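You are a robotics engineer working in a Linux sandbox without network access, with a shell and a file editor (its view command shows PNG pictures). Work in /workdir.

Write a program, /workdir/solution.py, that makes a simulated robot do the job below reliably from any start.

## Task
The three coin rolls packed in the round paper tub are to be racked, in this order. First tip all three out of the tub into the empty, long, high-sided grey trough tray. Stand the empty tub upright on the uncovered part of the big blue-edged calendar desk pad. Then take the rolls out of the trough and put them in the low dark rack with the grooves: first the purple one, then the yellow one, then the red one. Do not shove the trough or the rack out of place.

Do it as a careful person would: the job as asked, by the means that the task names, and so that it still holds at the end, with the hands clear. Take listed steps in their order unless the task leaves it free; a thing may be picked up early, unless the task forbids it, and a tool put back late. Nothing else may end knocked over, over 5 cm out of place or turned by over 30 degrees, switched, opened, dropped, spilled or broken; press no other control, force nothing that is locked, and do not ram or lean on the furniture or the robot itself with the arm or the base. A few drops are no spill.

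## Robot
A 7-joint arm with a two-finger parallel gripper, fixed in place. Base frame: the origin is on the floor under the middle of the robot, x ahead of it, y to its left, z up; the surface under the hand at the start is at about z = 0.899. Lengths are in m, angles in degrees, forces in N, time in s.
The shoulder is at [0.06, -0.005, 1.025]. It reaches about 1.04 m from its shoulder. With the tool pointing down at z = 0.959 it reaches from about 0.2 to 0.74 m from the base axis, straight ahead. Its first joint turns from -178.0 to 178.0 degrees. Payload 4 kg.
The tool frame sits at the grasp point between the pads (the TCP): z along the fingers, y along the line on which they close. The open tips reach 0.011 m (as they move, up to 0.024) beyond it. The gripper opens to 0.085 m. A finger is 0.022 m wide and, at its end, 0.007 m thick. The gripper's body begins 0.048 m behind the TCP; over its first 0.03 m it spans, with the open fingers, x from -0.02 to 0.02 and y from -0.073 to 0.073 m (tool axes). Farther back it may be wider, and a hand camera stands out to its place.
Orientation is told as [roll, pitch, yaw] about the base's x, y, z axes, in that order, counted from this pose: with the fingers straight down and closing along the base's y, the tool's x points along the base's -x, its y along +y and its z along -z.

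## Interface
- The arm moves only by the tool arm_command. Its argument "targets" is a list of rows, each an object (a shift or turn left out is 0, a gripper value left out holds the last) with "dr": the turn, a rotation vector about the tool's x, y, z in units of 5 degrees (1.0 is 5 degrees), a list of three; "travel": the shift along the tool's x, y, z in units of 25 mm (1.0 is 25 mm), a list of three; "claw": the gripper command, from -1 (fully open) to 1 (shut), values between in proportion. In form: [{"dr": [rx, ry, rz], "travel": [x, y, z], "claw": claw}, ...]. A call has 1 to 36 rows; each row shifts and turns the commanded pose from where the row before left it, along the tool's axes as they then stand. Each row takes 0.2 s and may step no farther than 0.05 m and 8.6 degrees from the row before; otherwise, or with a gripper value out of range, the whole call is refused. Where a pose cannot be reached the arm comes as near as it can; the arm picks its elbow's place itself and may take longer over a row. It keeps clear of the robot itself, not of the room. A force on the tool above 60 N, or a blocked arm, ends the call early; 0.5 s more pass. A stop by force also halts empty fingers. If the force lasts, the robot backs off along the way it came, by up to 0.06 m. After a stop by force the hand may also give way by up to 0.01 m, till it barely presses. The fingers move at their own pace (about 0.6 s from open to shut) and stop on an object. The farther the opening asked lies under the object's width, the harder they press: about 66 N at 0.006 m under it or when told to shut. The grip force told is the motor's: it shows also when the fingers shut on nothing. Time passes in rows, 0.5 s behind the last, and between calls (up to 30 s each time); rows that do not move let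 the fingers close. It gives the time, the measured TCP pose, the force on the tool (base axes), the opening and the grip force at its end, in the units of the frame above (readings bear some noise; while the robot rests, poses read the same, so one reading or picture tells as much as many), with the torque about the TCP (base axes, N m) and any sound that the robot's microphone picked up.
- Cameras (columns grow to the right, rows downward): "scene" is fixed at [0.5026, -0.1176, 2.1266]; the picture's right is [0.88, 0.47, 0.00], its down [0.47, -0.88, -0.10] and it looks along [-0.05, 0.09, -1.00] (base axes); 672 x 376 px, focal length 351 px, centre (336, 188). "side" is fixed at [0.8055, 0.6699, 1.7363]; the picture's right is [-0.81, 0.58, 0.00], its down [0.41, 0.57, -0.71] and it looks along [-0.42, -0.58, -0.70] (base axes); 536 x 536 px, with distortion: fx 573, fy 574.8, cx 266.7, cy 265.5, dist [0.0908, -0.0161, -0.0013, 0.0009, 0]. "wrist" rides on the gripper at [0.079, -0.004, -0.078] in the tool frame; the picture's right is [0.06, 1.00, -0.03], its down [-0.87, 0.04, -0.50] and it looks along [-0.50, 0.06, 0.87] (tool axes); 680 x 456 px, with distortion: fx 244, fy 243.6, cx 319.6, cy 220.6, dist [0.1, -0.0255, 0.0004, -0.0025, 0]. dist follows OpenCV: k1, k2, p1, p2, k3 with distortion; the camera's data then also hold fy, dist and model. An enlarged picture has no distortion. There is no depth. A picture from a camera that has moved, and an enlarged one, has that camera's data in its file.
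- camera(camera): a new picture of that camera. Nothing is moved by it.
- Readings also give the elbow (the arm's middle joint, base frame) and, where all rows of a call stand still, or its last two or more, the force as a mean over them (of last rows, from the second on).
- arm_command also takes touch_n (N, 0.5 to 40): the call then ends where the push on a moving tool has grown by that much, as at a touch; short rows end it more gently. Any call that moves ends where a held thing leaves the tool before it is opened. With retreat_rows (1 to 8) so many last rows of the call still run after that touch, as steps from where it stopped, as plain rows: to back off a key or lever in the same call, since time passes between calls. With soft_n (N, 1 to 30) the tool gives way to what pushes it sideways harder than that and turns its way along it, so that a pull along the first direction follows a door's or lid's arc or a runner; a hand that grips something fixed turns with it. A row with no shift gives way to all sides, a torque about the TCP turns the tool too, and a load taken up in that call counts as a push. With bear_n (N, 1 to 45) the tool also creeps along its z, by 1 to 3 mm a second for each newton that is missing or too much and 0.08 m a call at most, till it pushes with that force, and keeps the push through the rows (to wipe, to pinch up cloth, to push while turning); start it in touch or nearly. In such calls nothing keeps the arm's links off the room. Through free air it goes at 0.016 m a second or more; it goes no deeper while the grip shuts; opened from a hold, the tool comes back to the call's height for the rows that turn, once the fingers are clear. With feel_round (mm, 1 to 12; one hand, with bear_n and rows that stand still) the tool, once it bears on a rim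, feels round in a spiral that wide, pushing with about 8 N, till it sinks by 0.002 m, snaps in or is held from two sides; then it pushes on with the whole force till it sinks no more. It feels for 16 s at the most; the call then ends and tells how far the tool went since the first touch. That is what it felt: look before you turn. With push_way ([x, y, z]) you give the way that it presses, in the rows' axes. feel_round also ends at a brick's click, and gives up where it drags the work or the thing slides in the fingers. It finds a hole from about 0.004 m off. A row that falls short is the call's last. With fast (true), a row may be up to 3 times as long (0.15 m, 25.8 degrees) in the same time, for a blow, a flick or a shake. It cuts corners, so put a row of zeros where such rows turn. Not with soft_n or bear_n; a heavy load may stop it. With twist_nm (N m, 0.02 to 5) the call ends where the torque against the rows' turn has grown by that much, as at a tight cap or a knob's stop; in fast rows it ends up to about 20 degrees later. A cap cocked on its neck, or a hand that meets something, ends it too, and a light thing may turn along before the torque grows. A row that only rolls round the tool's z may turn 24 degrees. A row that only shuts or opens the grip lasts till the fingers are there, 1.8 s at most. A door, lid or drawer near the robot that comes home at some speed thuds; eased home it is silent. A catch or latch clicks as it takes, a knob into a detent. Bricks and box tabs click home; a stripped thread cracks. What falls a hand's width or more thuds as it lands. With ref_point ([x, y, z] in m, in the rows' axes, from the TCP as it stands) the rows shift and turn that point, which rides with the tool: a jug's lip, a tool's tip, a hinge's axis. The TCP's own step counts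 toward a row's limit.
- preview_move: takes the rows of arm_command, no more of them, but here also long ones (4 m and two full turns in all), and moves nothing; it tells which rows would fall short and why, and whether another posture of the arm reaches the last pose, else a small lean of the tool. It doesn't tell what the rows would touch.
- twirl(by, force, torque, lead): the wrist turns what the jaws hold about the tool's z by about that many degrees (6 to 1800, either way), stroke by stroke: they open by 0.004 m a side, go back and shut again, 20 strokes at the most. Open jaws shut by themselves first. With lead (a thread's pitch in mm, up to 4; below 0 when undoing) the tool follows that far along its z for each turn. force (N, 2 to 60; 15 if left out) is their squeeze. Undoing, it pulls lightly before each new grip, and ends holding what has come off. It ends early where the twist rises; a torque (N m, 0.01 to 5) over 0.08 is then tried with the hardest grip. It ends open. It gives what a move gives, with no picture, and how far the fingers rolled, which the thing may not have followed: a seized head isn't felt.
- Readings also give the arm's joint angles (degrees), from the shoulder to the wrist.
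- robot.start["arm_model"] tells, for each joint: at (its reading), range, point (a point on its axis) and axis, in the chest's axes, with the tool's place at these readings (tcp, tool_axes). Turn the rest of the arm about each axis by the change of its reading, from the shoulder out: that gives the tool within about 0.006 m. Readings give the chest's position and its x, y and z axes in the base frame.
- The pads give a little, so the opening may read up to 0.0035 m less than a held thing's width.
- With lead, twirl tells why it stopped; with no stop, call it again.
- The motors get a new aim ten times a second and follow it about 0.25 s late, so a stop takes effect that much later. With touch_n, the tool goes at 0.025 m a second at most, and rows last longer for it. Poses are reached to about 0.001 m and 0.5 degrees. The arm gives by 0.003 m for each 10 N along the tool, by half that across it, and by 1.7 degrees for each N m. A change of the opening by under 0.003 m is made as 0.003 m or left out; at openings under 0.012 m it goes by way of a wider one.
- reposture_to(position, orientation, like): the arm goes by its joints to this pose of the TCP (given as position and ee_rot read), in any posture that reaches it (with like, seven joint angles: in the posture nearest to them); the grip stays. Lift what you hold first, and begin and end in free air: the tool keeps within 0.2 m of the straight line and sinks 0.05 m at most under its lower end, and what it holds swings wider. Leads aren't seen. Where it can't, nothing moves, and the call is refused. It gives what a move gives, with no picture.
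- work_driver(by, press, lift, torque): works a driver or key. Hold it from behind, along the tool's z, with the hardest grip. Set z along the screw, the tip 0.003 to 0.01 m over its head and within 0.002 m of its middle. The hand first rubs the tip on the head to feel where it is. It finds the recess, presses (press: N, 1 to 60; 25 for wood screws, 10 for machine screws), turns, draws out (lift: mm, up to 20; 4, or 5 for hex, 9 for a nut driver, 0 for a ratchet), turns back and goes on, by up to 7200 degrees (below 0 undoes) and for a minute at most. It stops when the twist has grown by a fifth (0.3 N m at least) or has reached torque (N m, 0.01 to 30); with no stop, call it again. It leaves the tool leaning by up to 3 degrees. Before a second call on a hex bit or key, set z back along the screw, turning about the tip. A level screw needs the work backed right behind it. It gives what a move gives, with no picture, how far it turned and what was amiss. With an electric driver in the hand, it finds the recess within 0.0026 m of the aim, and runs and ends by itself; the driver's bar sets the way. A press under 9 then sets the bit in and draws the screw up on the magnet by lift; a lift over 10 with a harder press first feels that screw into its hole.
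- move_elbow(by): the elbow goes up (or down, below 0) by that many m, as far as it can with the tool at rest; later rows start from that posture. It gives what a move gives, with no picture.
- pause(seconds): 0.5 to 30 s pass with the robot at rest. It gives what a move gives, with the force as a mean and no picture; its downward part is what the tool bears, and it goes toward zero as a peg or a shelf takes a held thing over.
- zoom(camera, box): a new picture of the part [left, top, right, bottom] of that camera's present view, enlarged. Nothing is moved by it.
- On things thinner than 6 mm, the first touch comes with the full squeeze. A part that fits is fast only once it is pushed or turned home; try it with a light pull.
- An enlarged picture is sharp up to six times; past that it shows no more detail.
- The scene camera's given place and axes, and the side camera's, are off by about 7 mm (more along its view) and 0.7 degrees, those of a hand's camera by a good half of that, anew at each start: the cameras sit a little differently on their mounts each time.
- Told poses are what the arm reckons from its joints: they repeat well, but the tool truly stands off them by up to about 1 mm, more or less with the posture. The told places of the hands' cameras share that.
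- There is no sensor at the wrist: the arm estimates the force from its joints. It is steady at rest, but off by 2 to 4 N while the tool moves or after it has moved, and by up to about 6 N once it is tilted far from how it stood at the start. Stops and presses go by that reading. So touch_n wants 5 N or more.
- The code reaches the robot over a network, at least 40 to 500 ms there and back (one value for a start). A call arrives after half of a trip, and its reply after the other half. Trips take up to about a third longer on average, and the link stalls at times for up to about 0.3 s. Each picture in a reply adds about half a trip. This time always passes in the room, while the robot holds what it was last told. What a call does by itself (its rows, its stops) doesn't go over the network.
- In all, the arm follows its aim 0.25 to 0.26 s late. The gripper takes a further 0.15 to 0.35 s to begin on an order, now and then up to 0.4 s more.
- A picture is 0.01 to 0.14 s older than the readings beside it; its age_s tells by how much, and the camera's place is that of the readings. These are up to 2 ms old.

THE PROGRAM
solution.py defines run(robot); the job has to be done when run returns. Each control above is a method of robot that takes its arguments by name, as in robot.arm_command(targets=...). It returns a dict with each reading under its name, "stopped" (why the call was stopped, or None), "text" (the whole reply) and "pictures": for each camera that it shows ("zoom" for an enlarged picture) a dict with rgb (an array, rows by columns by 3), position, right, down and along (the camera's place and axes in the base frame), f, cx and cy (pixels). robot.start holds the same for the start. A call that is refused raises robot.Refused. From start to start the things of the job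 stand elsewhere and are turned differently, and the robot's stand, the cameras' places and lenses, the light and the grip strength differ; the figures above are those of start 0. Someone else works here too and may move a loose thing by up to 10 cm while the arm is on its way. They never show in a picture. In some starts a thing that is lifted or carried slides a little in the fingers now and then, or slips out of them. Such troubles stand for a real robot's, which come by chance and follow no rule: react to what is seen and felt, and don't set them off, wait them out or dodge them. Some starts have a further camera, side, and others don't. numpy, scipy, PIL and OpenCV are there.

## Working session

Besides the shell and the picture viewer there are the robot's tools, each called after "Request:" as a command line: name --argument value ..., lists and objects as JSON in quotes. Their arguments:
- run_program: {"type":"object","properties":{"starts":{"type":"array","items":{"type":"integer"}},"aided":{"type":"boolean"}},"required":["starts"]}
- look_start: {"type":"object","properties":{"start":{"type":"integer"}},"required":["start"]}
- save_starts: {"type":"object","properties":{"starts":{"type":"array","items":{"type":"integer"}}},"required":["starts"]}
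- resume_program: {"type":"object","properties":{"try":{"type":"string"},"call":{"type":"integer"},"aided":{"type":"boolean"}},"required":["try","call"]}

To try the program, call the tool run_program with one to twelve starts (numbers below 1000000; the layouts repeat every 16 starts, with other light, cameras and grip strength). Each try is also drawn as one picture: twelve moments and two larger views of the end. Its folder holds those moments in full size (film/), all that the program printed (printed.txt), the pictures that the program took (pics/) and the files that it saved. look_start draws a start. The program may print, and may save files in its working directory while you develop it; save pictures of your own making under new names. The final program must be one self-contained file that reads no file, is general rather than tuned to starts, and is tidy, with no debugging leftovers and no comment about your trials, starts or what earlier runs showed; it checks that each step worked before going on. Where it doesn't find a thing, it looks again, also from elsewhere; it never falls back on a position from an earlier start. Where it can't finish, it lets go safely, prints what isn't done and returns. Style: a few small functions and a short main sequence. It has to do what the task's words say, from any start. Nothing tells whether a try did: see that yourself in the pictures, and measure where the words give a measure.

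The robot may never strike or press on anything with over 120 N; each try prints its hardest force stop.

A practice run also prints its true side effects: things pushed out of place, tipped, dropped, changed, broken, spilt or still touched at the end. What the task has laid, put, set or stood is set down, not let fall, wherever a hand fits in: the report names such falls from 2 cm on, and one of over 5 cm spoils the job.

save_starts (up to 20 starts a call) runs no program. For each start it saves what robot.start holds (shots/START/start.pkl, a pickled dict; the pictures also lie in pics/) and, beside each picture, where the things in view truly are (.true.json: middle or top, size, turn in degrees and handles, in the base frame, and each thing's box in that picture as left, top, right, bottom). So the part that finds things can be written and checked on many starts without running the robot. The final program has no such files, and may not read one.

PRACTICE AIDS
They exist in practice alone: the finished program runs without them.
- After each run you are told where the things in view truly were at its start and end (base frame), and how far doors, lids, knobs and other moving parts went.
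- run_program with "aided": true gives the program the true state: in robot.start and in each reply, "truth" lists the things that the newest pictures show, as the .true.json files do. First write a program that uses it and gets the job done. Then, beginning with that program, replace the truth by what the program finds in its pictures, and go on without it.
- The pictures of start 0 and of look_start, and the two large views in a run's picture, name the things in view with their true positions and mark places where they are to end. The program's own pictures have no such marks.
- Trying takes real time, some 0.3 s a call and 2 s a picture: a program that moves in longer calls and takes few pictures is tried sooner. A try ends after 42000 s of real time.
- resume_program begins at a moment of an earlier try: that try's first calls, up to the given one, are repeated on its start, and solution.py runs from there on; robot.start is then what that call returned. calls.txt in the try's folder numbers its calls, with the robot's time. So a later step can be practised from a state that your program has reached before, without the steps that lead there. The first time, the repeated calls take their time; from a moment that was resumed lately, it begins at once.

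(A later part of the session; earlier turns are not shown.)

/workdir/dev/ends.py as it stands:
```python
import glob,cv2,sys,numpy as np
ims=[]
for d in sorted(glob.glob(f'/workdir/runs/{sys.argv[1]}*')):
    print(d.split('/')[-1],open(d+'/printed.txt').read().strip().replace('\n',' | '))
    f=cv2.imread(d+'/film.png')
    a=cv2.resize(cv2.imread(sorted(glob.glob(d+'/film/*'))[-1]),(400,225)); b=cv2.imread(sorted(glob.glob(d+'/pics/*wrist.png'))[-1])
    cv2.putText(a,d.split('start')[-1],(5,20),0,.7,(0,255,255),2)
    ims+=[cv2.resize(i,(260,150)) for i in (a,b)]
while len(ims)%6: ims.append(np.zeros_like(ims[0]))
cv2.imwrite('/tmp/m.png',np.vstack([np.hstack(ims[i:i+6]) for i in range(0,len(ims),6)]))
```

Request:
run_program --starts '[720004,720005,720006,720007,720008,720009,720010,720011,720012,720013,720014,720015]'

```text
start 720004: the program ran to its end; ended at 302 s after 194 calls; force stops 0; side effects: none; picture: runs/071_start720004/film.png
truly, at the start (base frame, m): paper tub middle [0.503, 0.128, 0.943], turned -79.0 degrees; narrow tray middle [0.47, -0.11, 0.932], turned -2.0 degrees; desk pad top [0.502, 0.314, 0.911], turned -90.0 degrees; two euro coin roll middle [0.517, 0.13, 0.925], turned 101.0 degrees; coin roll tray middle [0.421, -0.557, 0.917], turned -78.0 degrees; one euro coin roll middle [0.49, 0.125, 0.924], turned 101.0 degrees; five cent coin roll middle [0.502, 0.127, 0.943], turned 100.0 degrees; mug middle [0.399, 0.579, 0.953], turned 129.0 degrees
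truly, at the end (base frame, m): paper tub middle [0.531, 0.346, 0.946], turned -131.0 degrees; narrow tray middle [0.47, -0.111, 0.932], turned -2.0 degrees; desk pad top [0.502, 0.314, 0.911], turned -90.0 degrees; two euro coin roll middle [0.409, -0.496, 0.925], turned 12.0 degrees; coin roll tray middle [0.42, -0.55, 0.917], turned -78.0 degrees; one euro coin roll middle [0.415, -0.528, 0.924], turned 12.0 degrees; five cent coin roll middle [0.433, -0.61, 0.923], turned 11.0 degrees; receipt pad middle [0.627, -0.545, 0.911], turned -64.0 degrees; bell button middle [0.615, -0.761, 0.968], slid to -0.0 (shut 0.0, open 0.005); desk bell middle [0.615, -0.761, 0.933], turned -90.0 degrees; ten euro banknote middle [0.636, -0.345, 0.913], its own corners [[0.573, -0.38, 0.912], [0.7, -0.377, 0.912], [0.698, -0.31, 0.912], [0.571, -0.313, 0.912]], 100% lying open; plus key middle [0.604, -0.278, 0.927], slid to -0.0 (shut 0.0, open 0.002); minus key middle [0.63, -0.278, 0.927], slid to -0.0 (shut 0.0, open 0.002); equals key middle [0.604, -0.25, 0.927], slid to -0.0 (shut 0.0, open 0.002); rubber stamp middle [0.76, -0.656, 0.947], turned -82.0 degrees; times key middle [0.656, -0.278, 0.927], slid to -0.0 (shut 0.0, open 0.002)
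truly, parts that move: pay out key slides from 0 (shut) to 2 (open) mm: -0 at the start, -0 to -0 on the way, -0 at the end; plus five key slides from 0 (shut) to 2 (open) mm: -0 at the start, -0 to -0 on the way, -0 at the end; ok key slides from 0 (shut) to 2 (open) mm: -0 at the start, -0 to -0 on the way, -0 at the end; plus ten key slides from 0 (shut) to 2 (open) mm: -0 at the start, -0 to -0 on the way, -0 at the end; zero key slides from 0 (shut) to 2 (open) mm: -0 at the start, -0 to -0 on the way, -0 at the end; comma key slides from 0 (shut) to 2 (open) mm: -0 at the start, -0 to -0 on the way, -0 at the end; one key slides from 0 (shut) to 2 (open) mm: -0 at the start, -0 to -0 on the way, -0 at the end; equals key slides from 0 (shut) to 2 (open) mm: -0 at the start, -0 to -0 on the way, -0 at the end

start 720005: the program ran to its end; ended at 265 s after 195 calls; force stops 0; side effects: none; picture: runs/071_start720005/film.png
truly, at the start (base frame, m): paper tub middle [0.499, 0.175, 0.93], turned -83.0 degrees; narrow tray middle [0.398, -0.088, 0.92], turned -177.0 degrees; desk pad top [0.501, 0.358, 0.898], turned -93.0 degrees; two euro coin roll middle [0.513, 0.173, 0.912], turned 95.0 degrees; coin roll tray middle [0.405, -0.419, 0.904], turned -102.0 degrees; one euro coin roll middle [0.486, 0.173, 0.911], turned 97.0 degrees; five cent coin roll middle [0.494, 0.177, 0.932], turned 90.0 degrees
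truly, at the end (base frame, m): paper tub middle [0.521, 0.392, 0.933], turned -112.0 degrees; narrow tray middle [0.398, -0.088, 0.92], turned -177.0 degrees; desk pad top [0.501, 0.358, 0.898], turned -93.0 degrees; two euro coin roll middle [0.407, -0.402, 0.912], turned -11.0 degrees; coin roll tray middle [0.405, -0.419, 0.904], turned -102.0 degrees; one euro coin roll middle [0.4, -0.439, 0.912], turned -12.0 degrees; five cent coin roll middle [0.414, -0.365, 0.91], turned -12.0 degrees; plus key middle [0.557, -0.229, 0.915], slid to -0.0 (shut 0.0, open 0.002); ten euro banknote middle [0.6, -0.307, 0.9], its own corners [[0.535, -0.339, 0.9], [0.662, -0.342, 0.9], [0.664, -0.275, 0.9], [0.537, -0.272, 0.9]], 100% lying open; minus key middle [0.583, -0.232, 0.915], slid to -0.0 (shut 0.0, open 0.002); equals key middle [0.56, -0.201, 0.915], slid to -0.0 (shut 0.0, open 0.002); three key middle [0.586, -0.204, 0.915], slid to -0.0 (shut 0.0, open 0.002); times key middle [0.609, -0.235, 0.915], slid to -0.0 (shut 0.0, open 0.002); comma key middle [0.563, -0.173, 0.915], slid to -0.0 (shut 0.0, open 0.002); receipt pad middle [0.593, -0.6, 0.898], turned -139.0 degrees; six key middle [0.612, -0.207, 0.915], slid to -0.0 (shut 0.0, open 0.002)
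truly, parts that move: pay out key slides from 0 (shut) to 2 (open) mm: -0 at the start, -0 to -0 on the way, -0 at the end; plus five key slides from 0 (shut) to 2 (open) mm: -0 at the start, -0 to -0 on the way, -0 at the end; ok key slides from 0 (shut) to 2 (open) mm: -0 at the start, -0 to -0 on the way, -0 at the end; plus ten key slides from 0 (shut) to 2 (open) mm: -0 at the start, -0 to -0 on the way, -0 at the end; zero key slides from 0 (shut) to 2 (open) mm: -0 at the start, -0 to -0 on the way, -0 at the end; comma key slides from 0 (shut) to 2 (open) mm: -0 at the start, -0 to -0 on the way, -0 at the end; equals key slides from 0 (shut) to 2 (open) mm: -0 at the start, -0 to -0 on the way, -0 at the end; plus key slides from 0 (shut) to 2 (open) mm: -0 at the start, -0 to -0 on the way, -0 at the end

start 720006: the program ran to its end; ended at 291 s after 198 calls; force stops 0; side effects: none; picture: runs/071_start720006/film.png
truly, at the start (base frame, m): paper tub middle [0.524, 0.119, 0.935], turned -86.0 degrees; narrow tray middle [0.345, -0.193, 0.925], turned -16.0 degrees; desk pad top [0.54, 0.303, 0.903], turned -97.0 degrees; two euro coin roll middle [0.538, 0.12, 0.917], turned 94.0 degrees; coin roll tray middle [0.382, -0.561, 0.909], turned 98.0 degrees; one euro coin roll middle [0.509, 0.118, 0.916], turned 94.0 degrees; five cent coin roll middle [0.522, 0.119, 0.935], turned -86.0 degrees; pay out key middle [0.643, 0.055, 0.934], slid to -0.0 (shut 0.0, open 0.002); ok key middle [0.636, 0.003, 0.934], slid to -0.0 (shut 0.0, open 0.002); plus five key middle [0.68, 0.05, 0.934], slid to -0.0 (shut 0.0, open 0.002); plus ten key middle [0.674, -0.002, 0.934], slid to -0.0 (shut 0.0, open 0.002); player card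 middle [0.605, -0.11, 0.948], turned -97.0 degrees; card terminal middle [0.707, 0.021, 0.928], turned -97.0 degrees; player card middle [0.641, -0.115, 0.948], turned -97.0 degrees
truly, at the end (base frame, m): paper tub middle [0.488, 0.334, 0.938], turned -127.0 degrees; narrow tray middle [0.344, -0.196, 0.925], turned -16.0 degrees; desk pad top [0.54, 0.303, 0.903], turned -97.0 degrees; two euro coin roll middle [0.382, -0.543, 0.918], turned 8.0 degrees; coin roll tray middle [0.382, -0.562, 0.909], turned 98.0 degrees; one euro coin roll middle [0.376, -0.512, 0.917], turned 8.0 degrees; five cent coin roll middle [0.369, -0.465, 0.916], turned -172.0 degrees; receipt pad middle [0.575, -0.588, 0.903], turned -141.0 degrees; bell button middle [0.524, -0.778, 0.96], slid to -0.0 (shut 0.0, open 0.005); desk bell middle [0.524, -0.778, 0.926], turned -97.0 degrees; ten euro banknote middle [0.594, -0.368, 0.905], its own corners [[0.528, -0.395, 0.905], [0.654, -0.407, 0.905], [0.661, -0.34, 0.905], [0.534, -0.328, 0.905]], 100% lying open; plus key middle [0.553, -0.294, 0.92], slid to -0.0 (shut 0.0, open 0.002); rubber stamp middle [0.681, -0.692, 0.939], turned -89.0 degrees; minus key middle [0.579, -0.296, 0.92], slid to -0.0 (shut 0.0, open 0.002); equals key middle [0.556, -0.266, 0.92], slid to -0.0 (shut 0.0, open 0.002); ink pad middle [0.652, -0.804, 0.909], turned -97.0 degrees
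truly, parts that move: pay out key slides from 0 (shut) to 2 (open) mm: -0 at the start, -0 to -0 on the way, -0 at the end; ok key slides from 0 (shut) to 2 (open) mm: -0 at the start, -0 to -0 on the way, -0 at the end; plus five key slides from 0 (shut) to 2 (open) mm: -0 at the start, -0 to -0 on the way, -0 at the end; plus ten key slides from 0 (shut) to 2 (open) mm: -0 at the start, -0 to -0 on the way, -0 at the end; zero key slides from 0 (shut) to 2 (open) mm: -0 at the start, -0 to -0 on the way, -0 at the end; comma key slides from 0 (shut) to 2 (open) mm: -0 at the start, -0 to -0 on the way, -0 at the end; equals key slides from 0 (shut) to 2 (open) mm: -0 at the start, -0 to -0 on the way, -0 at the end; plus key slides from 0 (shut) to 2 (open) mm: -0 at the start, -0 to -0 on the way, -0 at the end

start 720007: the program ran to its end; ended at 359 s after 253 calls; force stops 0; side effects: none; picture: runs/071_start720007/film.png
truly, at the start (base frame, m): paper tub middle [0.477, 0.179, 0.929], turned -84.0 degrees; narrow tray middle [0.393, -0.056, 0.919], turned 8.0 degrees; desk pad top [0.452, 0.367, 0.898], turned -83.0 degrees; two euro coin roll middle [0.496, 0.181, 0.911], turned 96.0 degrees; coin roll tray middle [0.511, -0.576, 0.904], turned -85.0 degrees; one euro coin roll middle [0.458, 0.177, 0.91], turned 97.0 degrees; five cent coin roll middle [0.476, 0.18, 0.924], turned -84.0 degrees; player card middle [0.57, -0.027, 0.942], turned -77.0 degrees; player card middle [0.605, -0.019, 0.942], turned -77.0 degrees; zero key middle [0.589, -0.126, 0.914], slid to -0.0 (shut 0.0, open 0.002); comma key middle [0.594, -0.154, 0.914], slid to -0.0 (shut 0.0, open 0.002); equals key middle [0.598, -0.182, 0.914],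 slid to -0.0 (shut 0.0, open 0.002); one key middle [0.615, -0.122, 0.914], slid to -0.0 (shut 0.0, open 0.002); two key middle [0.619, -0.15, 0.914], slid to -0.0 (shut 0.0, open 0.002); player card middle [0.64, -0.011, 0.942], turned -77.0 degrees; plus key middle [0.602, -0.209, 0.914], slid to -0.0 (shut 0.0, open 0.002)
truly, at the end (base frame, m): paper tub middle [0.47, 0.372, 0.932], turned -122.0 degrees; narrow tray middle [0.393, -0.056, 0.919], turned 8.0 degrees; desk pad top [0.452, 0.367, 0.898], turned -83.0 degrees; two euro coin roll middle [0.508, -0.522, 0.912], turned 5.0 degrees; coin roll tray middle [0.511, -0.576, 0.904], turned -85.0 degrees; one euro coin roll middle [0.511, -0.562, 0.911], turned 5.0 degrees; five cent coin roll middle [0.504, -0.488, 0.91], turned 5.0 degrees; receipt pad middle [0.696, -0.478, 0.898], turned -113.0 degrees; desk bell middle [0.688, -0.688, 0.92], turned -83.0 degrees; ten euro banknote middle [0.661, -0.272, 0.899], its own corners [[0.603, -0.314, 0.899], [0.728, -0.296, 0.899], [0.719, -0.23, 0.899], [0.593, -0.248, 0.899]], 100% lying open; rubber stamp middle [0.82, -0.567, 0.934], turned -75.0 degrees; plus key middle [0.602, -0.209, 0.914], slid to -0.0 (shut 0.0, open 0.002); ink pad middle [0.818, -0.683, 0.903], turned -83.0 degrees; minus key middle [0.628, -0.205, 0.914], slid to -0.0 (shut 0.0, open 0.002); equals key middle [0.598, -0.182, 0.914], slid to -0.0 (shut 0.0, open 0.002); times key middle [0.654, -0.201, 0.914], slid to -0.0 (shut 0.0, open 0.002)
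truly, parts that move: zero key slides from 0 (shut) to 2 (open) mm: -0 at the start, -0 to -0 on the way, -0 at the end; comma key slides from 0 (shut) to 2 (open) mm: -0 at the start, -0 to -0 on the way, -0 at the end; equals key slides from 0 (shut) to 2 (open) mm: -0 at the start, -0 to -0 on the way, -0 at the end; one key slides from 0 (shut) to 2 (open) mm: -0 at the start, -0 to -0 on the way, -0 at the end; two key slides from 0 (shut) to 2 (open) mm: -0 at the start, -0 to -0 on the way, -0 at the end; plus key slides from 0 (shut) to 2 (open) mm: -0 at the start, -0 to -0 on the way, -0 at the end; pay out key slides from 0 (shut) to 2 (open) mm: -0 at the start, -0 to -0 on the way, -0 at the end; plus five key slides from 0 (shut) to 2 (open) mm: -0 at the start, -0 to -0 on the way, -0 at the end
What the hand held slipped out at 185 s.
What the hand held slipped out at 263 s.

start 720008: the program ran to its end; ended at 308 s after 198 calls; force stops 0; side effects: none; picture: runs/071_start720008/film.png
truly, at the start (base frame, m): paper tub middle [0.5, 0.171, 0.942], turned -106.0 degrees; narrow tray middle [0.415, -0.054, 0.932], turned -168.0 degrees; desk pad top [0.49, 0.355, 0.91], turned -89.0 degrees; two euro coin roll middle [0.514, 0.168, 0.924], turned 74.0 degrees; coin roll tray middle [0.385, -0.404, 0.916], turned -68.0 degrees; one euro coin roll middle [0.487, 0.175, 0.923], turned 74.0 degrees; five cent coin roll middle [0.498, 0.172, 0.942], turned -106.0 degrees; player card middle [0.573, -0.061, 0.955], turned -78.0 degrees; player card middle [0.608, -0.054, 0.955], turned -78.0 degrees; player card middle [0.643, -0.047, 0.955], turned -78.0 degrees; zero key middle [0.599, -0.152, 0.927], slid to -0.0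 (shut 0.0, open 0.002); comma key middle [0.599, -0.18, 0.927], slid to -0.0 (shut 0.0, open 0.002); one key middle [0.625, -0.152, 0.927], slid to -0.0 (shut 0.0, open 0.002); ok key middle [0.625, 0.07, 0.941], slid to -0.0 (shut 0.0, open 0.002); equals key middle [0.599, -0.208, 0.927], slid to -0.0 (shut 0.0, open 0.002); card rack middle [0.641, -0.047, 0.92], turned -78.0 degrees
truly, at the end (base frame, m): paper tub middle [0.492, 0.359, 0.945], turned -129.0 degrees; narrow tray middle [0.415, -0.055, 0.932], turned -168.0 degrees; desk pad top [0.49, 0.355, 0.91], turned -89.0 degrees; two euro coin roll middle [0.379, -0.388, 0.925], turned 22.0 degrees; coin roll tray middle [0.385, -0.404, 0.916], turned -68.0 degrees; one euro coin roll middle [0.362, -0.35, 0.923], turned 22.0 degrees; five cent coin roll middle [0.389, -0.415, 0.922], turned -158.0 degrees; plus key middle [0.6, -0.236, 0.927], slid to -0.0 (shut 0.0, open 0.002); ten euro banknote middle [0.632, -0.303, 0.912], its own corners [[0.57, -0.339, 0.911], [0.697, -0.334, 0.911], [0.695, -0.267, 0.911], [0.568, -0.272, 0.911]], 100% lying open; equals key middle [0.599, -0.208, 0.927], slid to -0.0 (shut 0.0, open 0.002); minus key middle [0.626, -0.236, 0.927], slid to -0.0 (shut 0.0, open 0.002); receipt pad middle [0.67, -0.533, 0.91], turned -46.0 degrees; comma key middle [0.599, -0.18, 0.927], slid to -0.0 (shut 0.0, open 0.002); three key middle [0.625, -0.208, 0.927], slid to -0.0 (shut 0.0, open 0.002); times key middle [0.652, -0.236, 0.927], slid to -0.0 (shut 0.0, open 0.002); zero key middle [0.599, -0.152, 0.927], slid to -0.0 (shut 0.0, open 0.002)
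truly, parts that move: zero key slides from 0 (shut) to 2 (open) mm: -0 at the start, -0 to -0 on the way, -0 at the end; comma key slides from 0 (shut) to 2 (open) mm: -0 at the start, -0 to -0 on the way, -0 at the end; one key slides from 0 (shut) to 2 (open) mm: -0 at the start, -0 to -0 on the way, -0 at the end; ok key slides from 0 (shut) to 2 (open) mm: -0 at the start, -0 to -0 on the way, -0 at the end; equals key slides from 0 (shut) to 2 (open) mm: -0 at the start, -0 to -0 on the way, -0 at the end; pay out key slides from 0 (shut) to 2 (open) mm: -0 at the start, -0 to -0 on the way, -0 at the end; plus five key slides from 0 (shut) to 2 (open) mm: -0 at the start, -0 to -0 on the way, -0 at the end; plus ten key slides from 0 (shut) to 2 (open) mm: -0 at the start, -0 to -0 on the way, -0 at the end

start 720009: the program ran to its end; ended at 275 s after 197 calls; force stops 0; side effects: none; picture: runs/071_start720009/film.png
truly, at the start (base frame, m): paper tub middle [0.493, 0.175, 0.927], turned -78.0 degrees; narrow tray middle [0.493, -0.052, 0.917], turned 12.0 degrees; desk pad top [0.478, 0.354, 0.895], turned -83.0 degrees; two euro coin roll middle [0.506, 0.178, 0.909], turned 102.0 degrees; coin roll tray middle [0.502, -0.405, 0.901], turned 88.0 degrees; one euro coin roll middle [0.479, 0.172, 0.908], turned 102.0 degrees; five cent coin roll middle [0.49, 0.174, 0.927], turned -78.0 degrees; mug middle [0.343, 0.604, 0.937], turned 136.0 degrees
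truly, at the end (base frame, m): paper tub middle [0.479, 0.364, 0.93], turned -128.0 degrees; narrow tray middle [0.493, -0.053, 0.917], turned 13.0 degrees; desk pad top [0.478, 0.354, 0.895], turned -83.0 degrees; two euro coin roll middle [0.501, -0.383, 0.91], turned -1.0 degrees; coin roll tray middle [0.502, -0.405, 0.901], turned 88.0 degrees; one euro coin roll middle [0.502, -0.423, 0.909], turned -1.0 degrees; five cent coin roll middle [0.502, -0.342, 0.908], turned 178.0 degrees; plus key middle [0.647, -0.212, 0.912], slid to -0.0 (shut 0.0, open 0.002); ten euro banknote middle [0.692, -0.284, 0.897], its own corners [[0.634, -0.326, 0.897], [0.759, -0.308, 0.897], [0.75, -0.241, 0.897], [0.624, -0.26, 0.897]], 100% lying open; equals key middle [0.643, -0.184, 0.912], slid to -0.0 (shut 0.0, open 0.002); minus key middle [0.673, -0.209, 0.912], slid to -0.0 (shut 0.0, open 0.002); comma key middle [0.64, -0.157, 0.912], slid to -0.0 (shut 0.0, open 0.002); three key middle [0.669, -0.181, 0.912], slid to -0.0 (shut 0.0, open 0.002); times key middle [0.698, -0.206, 0.912], slid to -0.0 (shut 0.0, open 0.002); receipt pad middle [0.693, -0.599, 0.895], turned -89.0 degrees; two key middle [0.665, -0.153, 0.912], slid to -0.0 (shut 0.0, open 0.002)
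truly, parts that move: pay out key slides from 0 (shut) to 2 (open) mm: -0 at the start, -0 to -0 on the way, -0 at the end; plus five key slides from 0 (shut) to 2 (open) mm: -0 at the start, -0 to -0 on the way, -0 at the end; ok key slides from 0 (shut) to 2 (open) mm: -0 at the start, -0 to -0 on the way, -0 at the end; plus ten key slides from 0 (shut) to 2 (open) mm: -0 at the start, -0 to -0 on the way, -0 at the end; zero key slides from 0 (shut) to 2 (open) mm: -0 at the start, -0 to -0 on the way, -0 at the end; comma key slides from 0 (shut) to 2 (open) mm: -0 at the start, -0 to -0 on the way, -0 at the end; one key slides from 0 (shut) to 2 (open) mm: -0 at the start, -0 to -0 on the way, -0 at the end; equals key slides from 0 (shut) to 2 (open) mm: -0 at the start, -0 to -0 on the way, -0 at the end

start 720010: the program ran to its end; ended at 418 s after 265 calls; force stops 0; side effects: none; picture: runs/071_start720010/film.png
truly, at the start (base frame, m): paper tub middle [0.452, 0.166, 0.943], turned -73.0 degrees; narrow tray middle [0.393, -0.018, 0.933], turned 100.0 degrees; desk pad top [0.446, 0.344, 0.912], turned -85.0 degrees; two euro coin roll middle [0.465, 0.17, 0.925], turned 107.0 degrees; coin roll tray middle [0.486, -0.384, 0.918], turned -81.0 degrees; one euro coin roll middle [0.439, 0.162, 0.924], turned 107.0 degrees; five cent coin roll middle [0.45, 0.165, 0.943], turned -73.0 degrees; pay out key middle [0.599, 0.123, 0.942], slid to -0.0 (shut 0.0, open 0.002); ok key middle [0.604, 0.072, 0.942], slid to -0.0 (shut 0.0, open 0.002); player card middle [0.598, -0.045, 0.956], turned -85.0 degrees; plus five key middle [0.637, 0.127, 0.942], slid to -0.0 (shut 0.0, open 0.002); plus ten key middle [0.642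, 0.075, 0.942], slid to -0.0 (shut 0.0, open 0.002); player card middle [0.634, -0.042, 0.956], turned -85.0 degrees; card terminal middle [0.669, 0.104, 0.937], turned -85.0 degrees; player card middle [0.67, -0.039, 0.956], turned -85.0 degrees; card rack middle [0.668, -0.039, 0.922], turned -85.0 degrees
truly, at the end (base frame, m): paper tub middle [0.454, 0.348, 0.946], turned -120.0 degrees; narrow tray middle [0.393, -0.02, 0.933], turned 100.0 degrees; desk pad top [0.446, 0.344, 0.912], turned -85.0 degrees; two euro coin roll middle [0.485, -0.366, 0.926], turned 9.0 degrees; coin roll tray middle [0.486, -0.384, 0.918], turned -81.0 degrees; one euro coin roll middle [0.493, -0.403, 0.925], turned 10.0 degrees; five cent coin roll middle [0.478, -0.327, 0.924], turned -171.0 degrees; ten euro banknote middle [0.642, -0.299, 0.913], its own corners [[0.583, -0.34, 0.913], [0.709, -0.325, 0.913], [0.701, -0.259, 0.913], [0.575, -0.274, 0.913]], 100% lying open; plus key middle [0.615, -0.232, 0.928], slid to -0.0 (shut 0.0, open 0.002); equals key middle [0.612, -0.204, 0.928], slid to -0.0 (shut 0.0, open 0.002); minus key middle [0.641, -0.229, 0.928], slid to -0.0 (shut 0.0, open 0.002); comma key middle [0.609, -0.177, 0.928], slid to -0.0 (shut 0.0, open 0.002); three key middle [0.638, -0.201, 0.928], slid to -0.0 (shut 0.0, open 0.002); times key middle [0.667, -0.226, 0.928], slid to -0.0 (shut 0.0, open 0.002); two key middle [0.635, -0.174, 0.928], slid to -0.0 (shut 0.0, open 0.002); zero key middle [0.605, -0.149, 0.928], slid to -0.0 (shut 0.0, open 0.002)
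truly, parts that move: pay out key slides from 0 (shut) to 2 (open) mm: -0 at the start, -0 to -0 on the way, -0 at the end; ok key slides from 0 (shut) to 2 (open) mm: -0 at the start, -0 to -0 on the way, -0 at the end; plus five key slides from 0 (shut) to 2 (open) mm: -0 at the start, -0 to -0 on the way, -0 at the end; plus ten key slides from 0 (shut) to 2 (open) mm: -0 at the start, -0 to -0 on the way, -0 at the end; zero key slides from 0 (shut) to 2 (open) mm: -0 at the start, -0 to -0 on the way, -0 at the end; comma key slides from 0 (shut) to 2 (open) mm: -0 at the start, -0 to -0 on the way, -0 at the end; one key slides from 0 (shut) to 2 (open) mm: -0 at the start, -0 to -0 on the way, -0 at the end; plus key slides from 0 (shut) to 2 (open) mm: -0 at the start, -0 to -0 on the way, -0 at the end

start 720011: the program ran to its end; ended at 331 s after 199 calls; force stops 0; side effects: none; picture: runs/071_start720011/film.png
truly, at the start (base frame, m): paper tub middle [0.509, 0.095, 0.942], turned -101.0 degrees; narrow tray middle [0.469, -0.127, 0.932], turned -10.0 degrees; desk pad top [0.526, 0.286, 0.911], turned -95.0 degrees; two euro coin roll middle [0.523, 0.093, 0.925], turned 79.0 degrees; coin roll tray middle [0.368, -0.459, 0.917], turned -51.0 degrees; one euro coin roll middle [0.495, 0.098, 0.923], turned 79.0 degrees; five cent coin roll middle [0.507, 0.096, 0.942], turned -101.0 degrees; player card middle [0.608, -0.124, 0.956], turned -95.0 degrees; player card middle [0.644, -0.127, 0.956], turned -95.0 degrees; ok key middle [0.634, -0.01, 0.941], slid to -0.0 (shut 0.0, open 0.002); zero key middle [0.59, -0.22, 0.927], slid to -0.0 (shut 0.0, open 0.002); pay out key middle [0.639, 0.042, 0.941], slid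 to -0.0 (shut 0.0, open 0.002); comma key middle [0.588, -0.248, 0.927], slid to -0.0 (shut 0.0, open 0.002); one key middle [0.616, -0.222, 0.927], slid to -0.0 (shut 0.0, open 0.002); player card middle [0.68, -0.13, 0.956], turned -95.0 degrees; plus ten key middle [0.672, -0.013, 0.941], slid to -0.0 (shut 0.0, open 0.002)
truly, at the end (base frame, m): paper tub middle [0.533, 0.286, 0.946], turned -137.0 degrees; narrow tray middle [0.468, -0.128, 0.932], turned -10.0 degrees; desk pad top [0.526, 0.286, 0.911], turned -95.0 degrees; two euro coin roll middle [0.36, -0.448, 0.925], turned 39.0 degrees; coin roll tray middle [0.368, -0.459, 0.917], turned -51.0 degrees; one euro coin roll middle [0.336, -0.417, 0.924], turned 39.0 degrees; five cent coin roll middle [0.376, -0.469, 0.923], turned -141.0 degrees; ten euro banknote middle [0.607, -0.382, 0.913], its own corners [[0.542, -0.412, 0.912], [0.668, -0.419, 0.912], [0.672, -0.352, 0.912], [0.545, -0.345, 0.912]], 100% lying open; plus key middle [0.584, -0.304, 0.927], slid to -0.0 (shut 0.0, open 0.002); equals key middle [0.586, -0.276, 0.927], slid to -0.0 (shut 0.0, open 0.002); minus key middle [0.61, -0.305, 0.927], slid to -0.0 (shut 0.0, open 0.002); three key middle [0.612, -0.277, 0.927], slid to -0.0 (shut 0.0, open 0.002); comma key middle [0.588, -0.248, 0.927], slid to -0.0 (shut 0.0, open 0.002); times key middle [0.636, -0.307, 0.927], slid to -0.0 (shut 0.0, open 0.002); two key middle [0.614, -0.25, 0.927], slid to -0.0 (shut 0.0, open 0.002); six key middle [0.638, -0.279, 0.927], slid to -0.0 (shut 0.0, open 0.002)
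truly, parts that move: ok key slides from 0 (shut) to 2 (open) mm: -0 at the start, -0 to -0 on the way, -0 at the end; zero key slides from 0 (shut) to 2 (open) mm: -0 at the start, -0 to -0 on the way, -0 at the end; pay out key slides from 0 (shut) to 2 (open) mm: -0 at the start, -0 to -0 on the way, -0 at the end; comma key slides from 0 (shut) to 2 (open) mm: -0 at the start, -0 to -0 on the way, -0 at the end; one key slides from 0 (shut) to 2 (open) mm: -0 at the start, -0 to -0 on the way, -0 at the end; plus ten key slides from 0 (shut) to 2 (open) mm: -0 at the start, -0 to -0 on the way, -0 at the end; plus five key slides from 0 (shut) to 2 (open) mm: -0 at the start, -0 to -0 on the way, -0 at the end; equals key slides from 0 (shut) to 2 (open) mm: -0 at the start, -0 to -0 on the way, -0 at the end

start 720012: the program ran to its end; ended at 360 s after 218 calls; force stops 0; side effects: none; picture: runs/071_start720012/film.png
truly, at the start (base frame, m): paper tub middle [0.495, 0.183, 0.935], turned -68.0 degrees; narrow tray middle [0.42, -0.083, 0.925], turned 91.0 degrees; desk pad top [0.482, 0.368, 0.903], turned -86.0 degrees; two euro coin roll middle [0.508, 0.189, 0.917], turned 112.0 degrees; coin roll tray middle [0.503, -0.555, 0.909], turned -75.0 degrees; one euro coin roll middle [0.479, 0.176, 0.916], turned 108.0 degrees; five cent coin roll middle [0.493, 0.173, 0.937], turned 129.0 degrees; player card middle [0.621, -0.009, 0.948], turned -91.0 degrees; ok key middle [0.633, 0.091, 0.934], slid to -0.0 (shut 0.0, open 0.002); pay out key middle [0.629, 0.143, 0.934], slid to -0.0 (shut 0.0, open 0.002); player card middle [0.657, -0.01, 0.948], turned -91.0 degrees; plus ten key middle [0.671, 0.094, 0.934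], slid to -0.0 (shut 0.0, open 0.002); plus five key middle [0.667, 0.146, 0.934], slid to -0.0 (shut 0.0, open 0.002); player card middle [0.693, -0.011, 0.948], turned -91.0 degrees; zero key middle [0.618, -0.132, 0.92], slid to -0.0 (shut 0.0, open 0.002); comma key middle [0.62, -0.16, 0.92], slid to -0.0 (shut 0.0, open 0.002)
truly, at the end (base frame, m): paper tub middle [0.503, 0.397, 0.938], turned -139.0 degrees; narrow tray middle [0.42, -0.084, 0.925], turned 91.0 degrees; desk pad top [0.482, 0.368, 0.903], turned -86.0 degrees; two euro coin roll middle [0.496, -0.536, 0.918], turned 15.0 degrees; coin roll tray middle [0.503, -0.555, 0.909], turned -75.0 degrees; one euro coin roll middle [0.492, -0.503, 0.916], turned 15.0 degrees; five cent coin roll middle [0.481, -0.464, 0.915], turned 15.0 degrees; bell button middle [0.668, -0.697, 0.96], slid to -0.0 (shut 0.0, open 0.005); receipt pad middle [0.686, -0.547, 0.903], turned -62.0 degrees; desk bell middle [0.668, -0.697, 0.926], turned -86.0 degrees; rubber stamp middle [0.806, -0.583, 0.939], turned -78.0 degrees; ten euro banknote middle [0.66, -0.281, 0.905], its own corners [[0.6, -0.32, 0.904], [0.727, -0.308, 0.904], [0.72, -0.242, 0.904], [0.594, -0.253, 0.904]], 100% lying open; ink pad middle [0.798, -0.699, 0.908], turned -86.0 degrees; plus key middle [0.624, -0.216, 0.92], slid to -0.0 (shut 0.0, open 0.002); minus key middle [0.65, -0.214, 0.919], slid to -0.0 (shut 0.0, open 0.002); banknote tray middle [0.733, -0.276, 0.907], turned -86.0 degrees
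truly, parts that move: ok key slides from 0 (shut) to 2 (open) mm: -0 at the start, -0 to -0 on the way, -0 at the end; pay out key slides from 0 (shut) to 2 (open) mm: -0 at the start, -0 to -0 on the way, -0 at the end; plus ten key slides from 0 (shut) to 2 (open) mm: -0 at the start, -0 to -0 on the way, -0 at the end; plus five key slides from 0 (shut) to 2 (open) mm: -0 at the start, -0 to -0 on the way, -0 at the end; zero key slides from 0 (shut) to 2 (open) mm: -0 at the start, -0 to -0 on the way, -0 at the end; comma key slides from 0 (shut) to 2 (open) mm: -0 at the start, -0 to -0 on the way, -0 at the end; one key slides from 0 (shut) to 2 (open) mm: -0 at the start, -0 to -0 on the way, -0 at the end; equals key slides from 0 (shut) to 2 (open) mm: -0 at the start, -0 to -0 on the way, -0 at the end
What the hand held slipped out at 243 s.

start 720013: the program ran to its end; ended at 284 s after 194 calls; force stops 0; side effects: none; picture: runs/071_start720013/film.png
truly, at the start (base frame, m): paper tub middle [0.447, 0.193, 0.931], turned -99.0 degrees; narrow tray middle [0.439, -0.039, 0.921], turned 1.0 degrees; desk pad top [0.442, 0.385, 0.899], turned -87.0 degrees; two euro coin roll middle [0.461, 0.191, 0.913], turned 81.0 degrees; coin roll tray middle [0.443, -0.43, 0.905], turned 80.0 degrees; one euro coin roll middle [0.43, 0.195, 0.912], turned 77.0 degrees; five cent coin roll middle [0.444, 0.193, 0.93], turned -101.0 degrees; player card middle [0.581, -0.009, 0.944], turned -87.0 degrees; zero key middle [0.575, -0.116, 0.916], slid to -0.0 (shut 0.0, open 0.002); comma key middle [0.577, -0.144, 0.916], slid to -0.0 (shut 0.0, open 0.002); player card middle [0.617, -0.007, 0.944], turned -87.0 degrees; equals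 key middle [0.579, -0.172, 0.916], slid to -0.0 (shut 0.0, open 0.002); one key middle [0.601, -0.114, 0.916], slid to -0.0 (shut 0.0, open 0.002); two key middle [0.603, -0.142, 0.916], slid to -0.0 (shut 0.0, open 0.002); plus key middle [0.58, -0.2, 0.916], slid to -0.0 (shut 0.0, open 0.002); three key middle [0.605, -0.17, 0.916], slid to -0.0 (shut 0.0, open 0.002)
truly, at the end (base frame, m): paper tub middle [0.463, 0.399, 0.934], turned -123.0 degrees; narrow tray middle [0.439, -0.039, 0.921], turned 1.0 degrees; desk pad top [0.443, 0.385, 0.899], turned -87.0 degrees; two euro coin roll middle [0.446, -0.415, 0.914], turned -10.0 degrees; coin roll tray middle [0.444, -0.43, 0.905], turned 80.0 degrees; one euro coin roll middle [0.437, -0.45, 0.913], turned -10.0 degrees; five cent coin roll middle [0.452, -0.382, 0.911], turned 170.0 degrees; ten euro banknote middle [0.616, -0.265, 0.901], its own corners [[0.556, -0.303, 0.901], [0.682, -0.293, 0.901], [0.677, -0.226, 0.901], [0.55, -0.237, 0.901]], 100% lying open; plus key middle [0.58, -0.2, 0.916], slid to -0.0 (shut 0.0, open 0.002); receipt pad middle [0.663, -0.516, 0.899], turned -103.0 degrees; minus key middle [0.606, -0.198, 0.916], slid to -0.0 (shut 0.0, open 0.002); equals key middle [0.579, -0.172, 0.916], slid to -0.0 (shut 0.0, open 0.002); three key middle [0.605, -0.17, 0.916], slid to -0.0 (shut 0.0, open 0.002); times key middle [0.632, -0.197, 0.916], slid to -0.0 (shut 0.0, open 0.002); comma key middle [0.577, -0.144, 0.916], slid to -0.0 (shut 0.0, open 0.002); bell button middle [0.621, -0.681, 0.956], slid to -0.0 (shut 0.0, open 0.005)
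truly, parts that move: zero key slides from 0 (shut) to 2 (open) mm: -0 at the start, -0 to -0 on the way, -0 at the end; comma key slides from 0 (shut) to 2 (open) mm: -0 at the start, -0 to -0 on the way, -0 at the end; equals key slides from 0 (shut) to 2 (open) mm: -0 at the start, -0 to -0 on the way, -0 at the end; one key slides from 0 (shut) to 2 (open) mm: -0 at the start, -0 to -0 on the way, -0 at the end; two key slides from 0 (shut) to 2 (open) mm: -0 at the start, -0 to -0 on the way, -0 at the end; plus key slides from 0 (shut) to 2 (open) mm: -0 at the start, -0 to -0 on the way, -0 at the end; three key slides from 0 (shut) to 2 (open) mm: -0 at the start, -0 to -0 on the way, -0 at the end; pay out key slides from 0 (shut) to 2 (open) mm: -0 at the start, -0 to -0 on the way, -0 at the end

start 720014: the program ran to its end; ended at 329 s after 222 calls; force stops 0; side effects: none; picture: runs/071_start720014/film.png
truly, at the start (base frame, m): paper tub middle [0.499, 0.083, 0.934], turned -85.0 degrees; narrow tray middle [0.394, -0.066, 0.924], turned 65.0 degrees; desk pad top [0.506, 0.265, 0.902], turned -96.0 degrees; two euro coin roll middle [0.513, 0.084, 0.916], turned 95.0 degrees; coin roll tray middle [0.321, -0.401, 0.908], turned 91.0 degrees; one euro coin roll middle [0.485, 0.081, 0.915], turned 95.0 degrees; five cent coin roll middle [0.497, 0.082, 0.934], turned -85.0 degrees; pay out key middle [0.614, 0.018, 0.933], slid to -0.0 (shut 0.0, open 0.002); ok key middle [0.609, -0.033, 0.933], slid to -0.0 (shut 0.0, open 0.002); player card middle [0.588, -0.158, 0.947], turned -93.0 degrees; plus five key middle [0.652, 0.015, 0.933], slid to -0.0 (shut 0.0, open 0.002); plus ten key middle [0.646, -0.037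, 0.933], slid to -0.0 (shut 0.0, open 0.002); player card middle [0.624, -0.16, 0.947], turned -93.0 degrees; player card middle [0.66, -0.162, 0.947], turned -93.0 degrees; card terminal middle [0.679, -0.014, 0.927], turned -96.0 degrees; zero key middle [0.557, -0.251, 0.919], slid to -0.0 (shut 0.0, open 0.002)
truly, at the end (base frame, m): paper tub middle [0.538, 0.276, 0.937], turned -115.0 degrees; narrow tray middle [0.394, -0.068, 0.924], turned 65.0 degrees; desk pad top [0.506, 0.265, 0.902], turned -96.0 degrees; two euro coin roll middle [0.322, -0.388, 0.916], turned 0.0 degrees; coin roll tray middle [0.322, -0.402, 0.908], turned 91.0 degrees; one euro coin roll middle [0.323, -0.419, 0.916], turned 1.0 degrees; five cent coin roll middle [0.32, -0.341, 0.915], turned -180.0 degrees; plus key middle [0.549, -0.335, 0.919], slid to -0.0 (shut 0.0, open 0.002); equals key middle [0.552, -0.307, 0.919], slid to -0.0 (shut 0.0, open 0.002); comma key middle [0.555, -0.279, 0.919], slid to -0.0 (shut 0.0, open 0.002); ten euro banknote middle [0.574, -0.405, 0.904], its own corners [[0.508, -0.433, 0.904], [0.635, -0.443, 0.904], [0.64, -0.376, 0.904], [0.513, -0.367, 0.904]], 100% lying open; minus key middle [0.575, -0.337, 0.919], slid to -0.0 (shut 0.0, open 0.002); three key middle [0.578, -0.31, 0.919], slid to -0.0 (shut 0.0, open 0.002); zero key middle [0.557, -0.251, 0.919], slid to -0.0 (shut 0.0, open 0.002); two key middle [0.58, -0.282, 0.919], slid to -0.0 (shut 0.0, open 0.002); receipt pad middle [0.501, -0.631, 0.902], turned -117.0 degrees
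truly, parts that move: pay out key slides from 0 (shut) to 2 (open) mm: -0 at the start, -0 to -0 on the way, -0 at the end; ok key slides from 0 (shut) to 2 (open) mm: -0 at the start, -0 to -0 on the way, -0 at the end; plus five key slides from 0 (shut) to 2 (open) mm: -0 at the start, -0 to -0 on the way, -0 at the end; plus ten key slides from 0 (shut) to 2 (open) mm: -0 at the start, -0 to -0 on the way, -0 at the end; zero key slides from 0 (shut) to 2 (open) mm: -0 at the start, -0 to -0 on the way, -0 at the end; comma key slides from 0 (shut) to 2 (open) mm: -0 at the start, -0 to -0 on the way, -0 at the end; one key slides from 0 (shut) to 2 (open) mm: -0 at the start, -0 to -0 on the way, -0 at the end; equals key slides from 0 (shut) to 2 (open) mm: -0 at the start, -0 to -0 on the way, -0 at the end
What the hand held slipped out at 69 s.

start 720015: the program ran to its end; ended at 331 s after 232 calls; force stops 0; side effects: none; picture: runs/071_start720015/film.png
truly, at the start (base frame, m): paper tub middle [0.546, 0.17, 0.925], turned -103.0 degrees; narrow tray middle [0.486, -0.051, 0.915], turned 3.0 degrees; desk pad top [0.55, 0.35, 0.894], turned -94.0 degrees; two euro coin roll middle [0.557, 0.168, 0.907], turned 82.0 degrees; coin roll tray middle [0.416, -0.442, 0.9], turned 109.0 degrees; one euro coin roll middle [0.53, 0.172, 0.906], turned 83.0 degrees; five cent coin roll middle [0.541, 0.172, 0.925], turned -97.0 degrees; player card middle [0.648, -0.043, 0.938], turned -101.0 degrees; zero key middle [0.615, -0.164, 0.91], slid to -0.0 (shut 0.0, open 0.002); ok key middle [0.661, 0.055, 0.924], slid to -0.0 (shut 0.0, open 0.002); player card middle [0.683, -0.05, 0.938], turned -101.0 degrees; comma key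 middle [0.613, -0.192, 0.91], slid to -0.0 (shut 0.0, open 0.002); one key middle [0.641, -0.166, 0.91], slid to -0.0 (shut 0.0, open 0.002); pay out key middle [0.664, 0.107, 0.924], slid to -0.0 (shut 0.0, open 0.002); equals key middle [0.611, -0.22, 0.91], slid to -0.0 (shut 0.0, open 0.002); two key middle [0.639, -0.194, 0.91], slid to -0.0 (shut 0.0, open 0.002)
truly, at the end (base frame, m): paper tub middle [0.553, 0.368, 0.928], turned -133.0 degrees; narrow tray middle [0.487, -0.052, 0.915], turned 3.0 degrees; desk pad top [0.55, 0.35, 0.894], turned -94.0 degrees; two euro coin roll middle [0.412, -0.423, 0.908], turned 19.0 degrees; coin roll tray middle [0.416, -0.442, 0.9], turned 109.0 degrees; one euro coin roll middle [0.422, -0.458, 0.907], turned 19.0 degrees; five cent coin roll middle [0.399, -0.39, 0.906], turned -161.0 degrees; receipt pad middle [0.634, -0.542, 0.894], turned -49.0 degrees; ten euro banknote middle [0.636, -0.317, 0.895], its own corners [[0.571, -0.348, 0.895], [0.698, -0.354, 0.895], [0.701, -0.287, 0.895], [0.574, -0.281, 0.895]], 100% lying open; plus key middle [0.609, -0.248, 0.91], slid to -0.0 (shut 0.0, open 0.002); minus key middle [0.635, -0.25, 0.91], slid to -0.0 (shut 0.0, open 0.002); equals key middle [0.611, -0.22, 0.91], slid to -0.0 (shut 0.0, open 0.002); desk bell middle [0.586, -0.731, 0.916], turned -94.0 degrees; three key middle [0.637, -0.222, 0.91], slid to -0.0 (shut 0.0, open 0.002); times key middle [0.661, -0.252, 0.91], slid to -0.0 (shut 0.0, open 0.002); comma key middle [0.613, -0.192, 0.91], slid to -0.0 (shut 0.0, open 0.002)
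truly, parts that move: zero key slides from 0 (shut) to 2 (open) mm: -0 at the start, -0 to -0 on the way, -0 at the end; ok key slides from 0 (shut) to 2 (open) mm: -0 at the start, -0 to -0 on the way, -0 at the end; comma key slides from 0 (shut) to 2 (open) mm: -0 at the start, -0 to -0 on the way, -0 at the end; one key slides from 0 (shut) to 2 (open) mm: -0 at the start, -0 to -0 on the way, -0 at the end; pay out key slides from 0 (shut) to 2 (open) mm: -0 at the start, -0 to -0 on the way, -0 at the end; equals key slides from 0 (shut) to 2 (open) mm: -0 at the start, -0 to -0 on the way, -0 at the end; two key slides from 0 (shut) to 2 (open) mm: -0 at the start, -0 to -0 on the way, -0 at the end; plus five key slides from 0 (shut) to 2 (open) mm: -0 at the start, -0 to -0 on the way, -0 at the end
The tub seems to have slid in the fingers.
```

```bash
cd /workdir && python dev/ends.py 071
```

```text
071_start720004 
071_start720005 
071_start720006 
071_start720007 What the hand held slipped out at 185 s. | What the hand held slipped out at 263 s.
071_start720008 
071_start720009 
071_start720010 
071_start720011 
071_start720012 What the hand held slipped out at 243 s.
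071_start720013 
071_start720014 What the hand held slipped out at 69 s.
071_start720015 The tub seems to have slid in the fingers.
```

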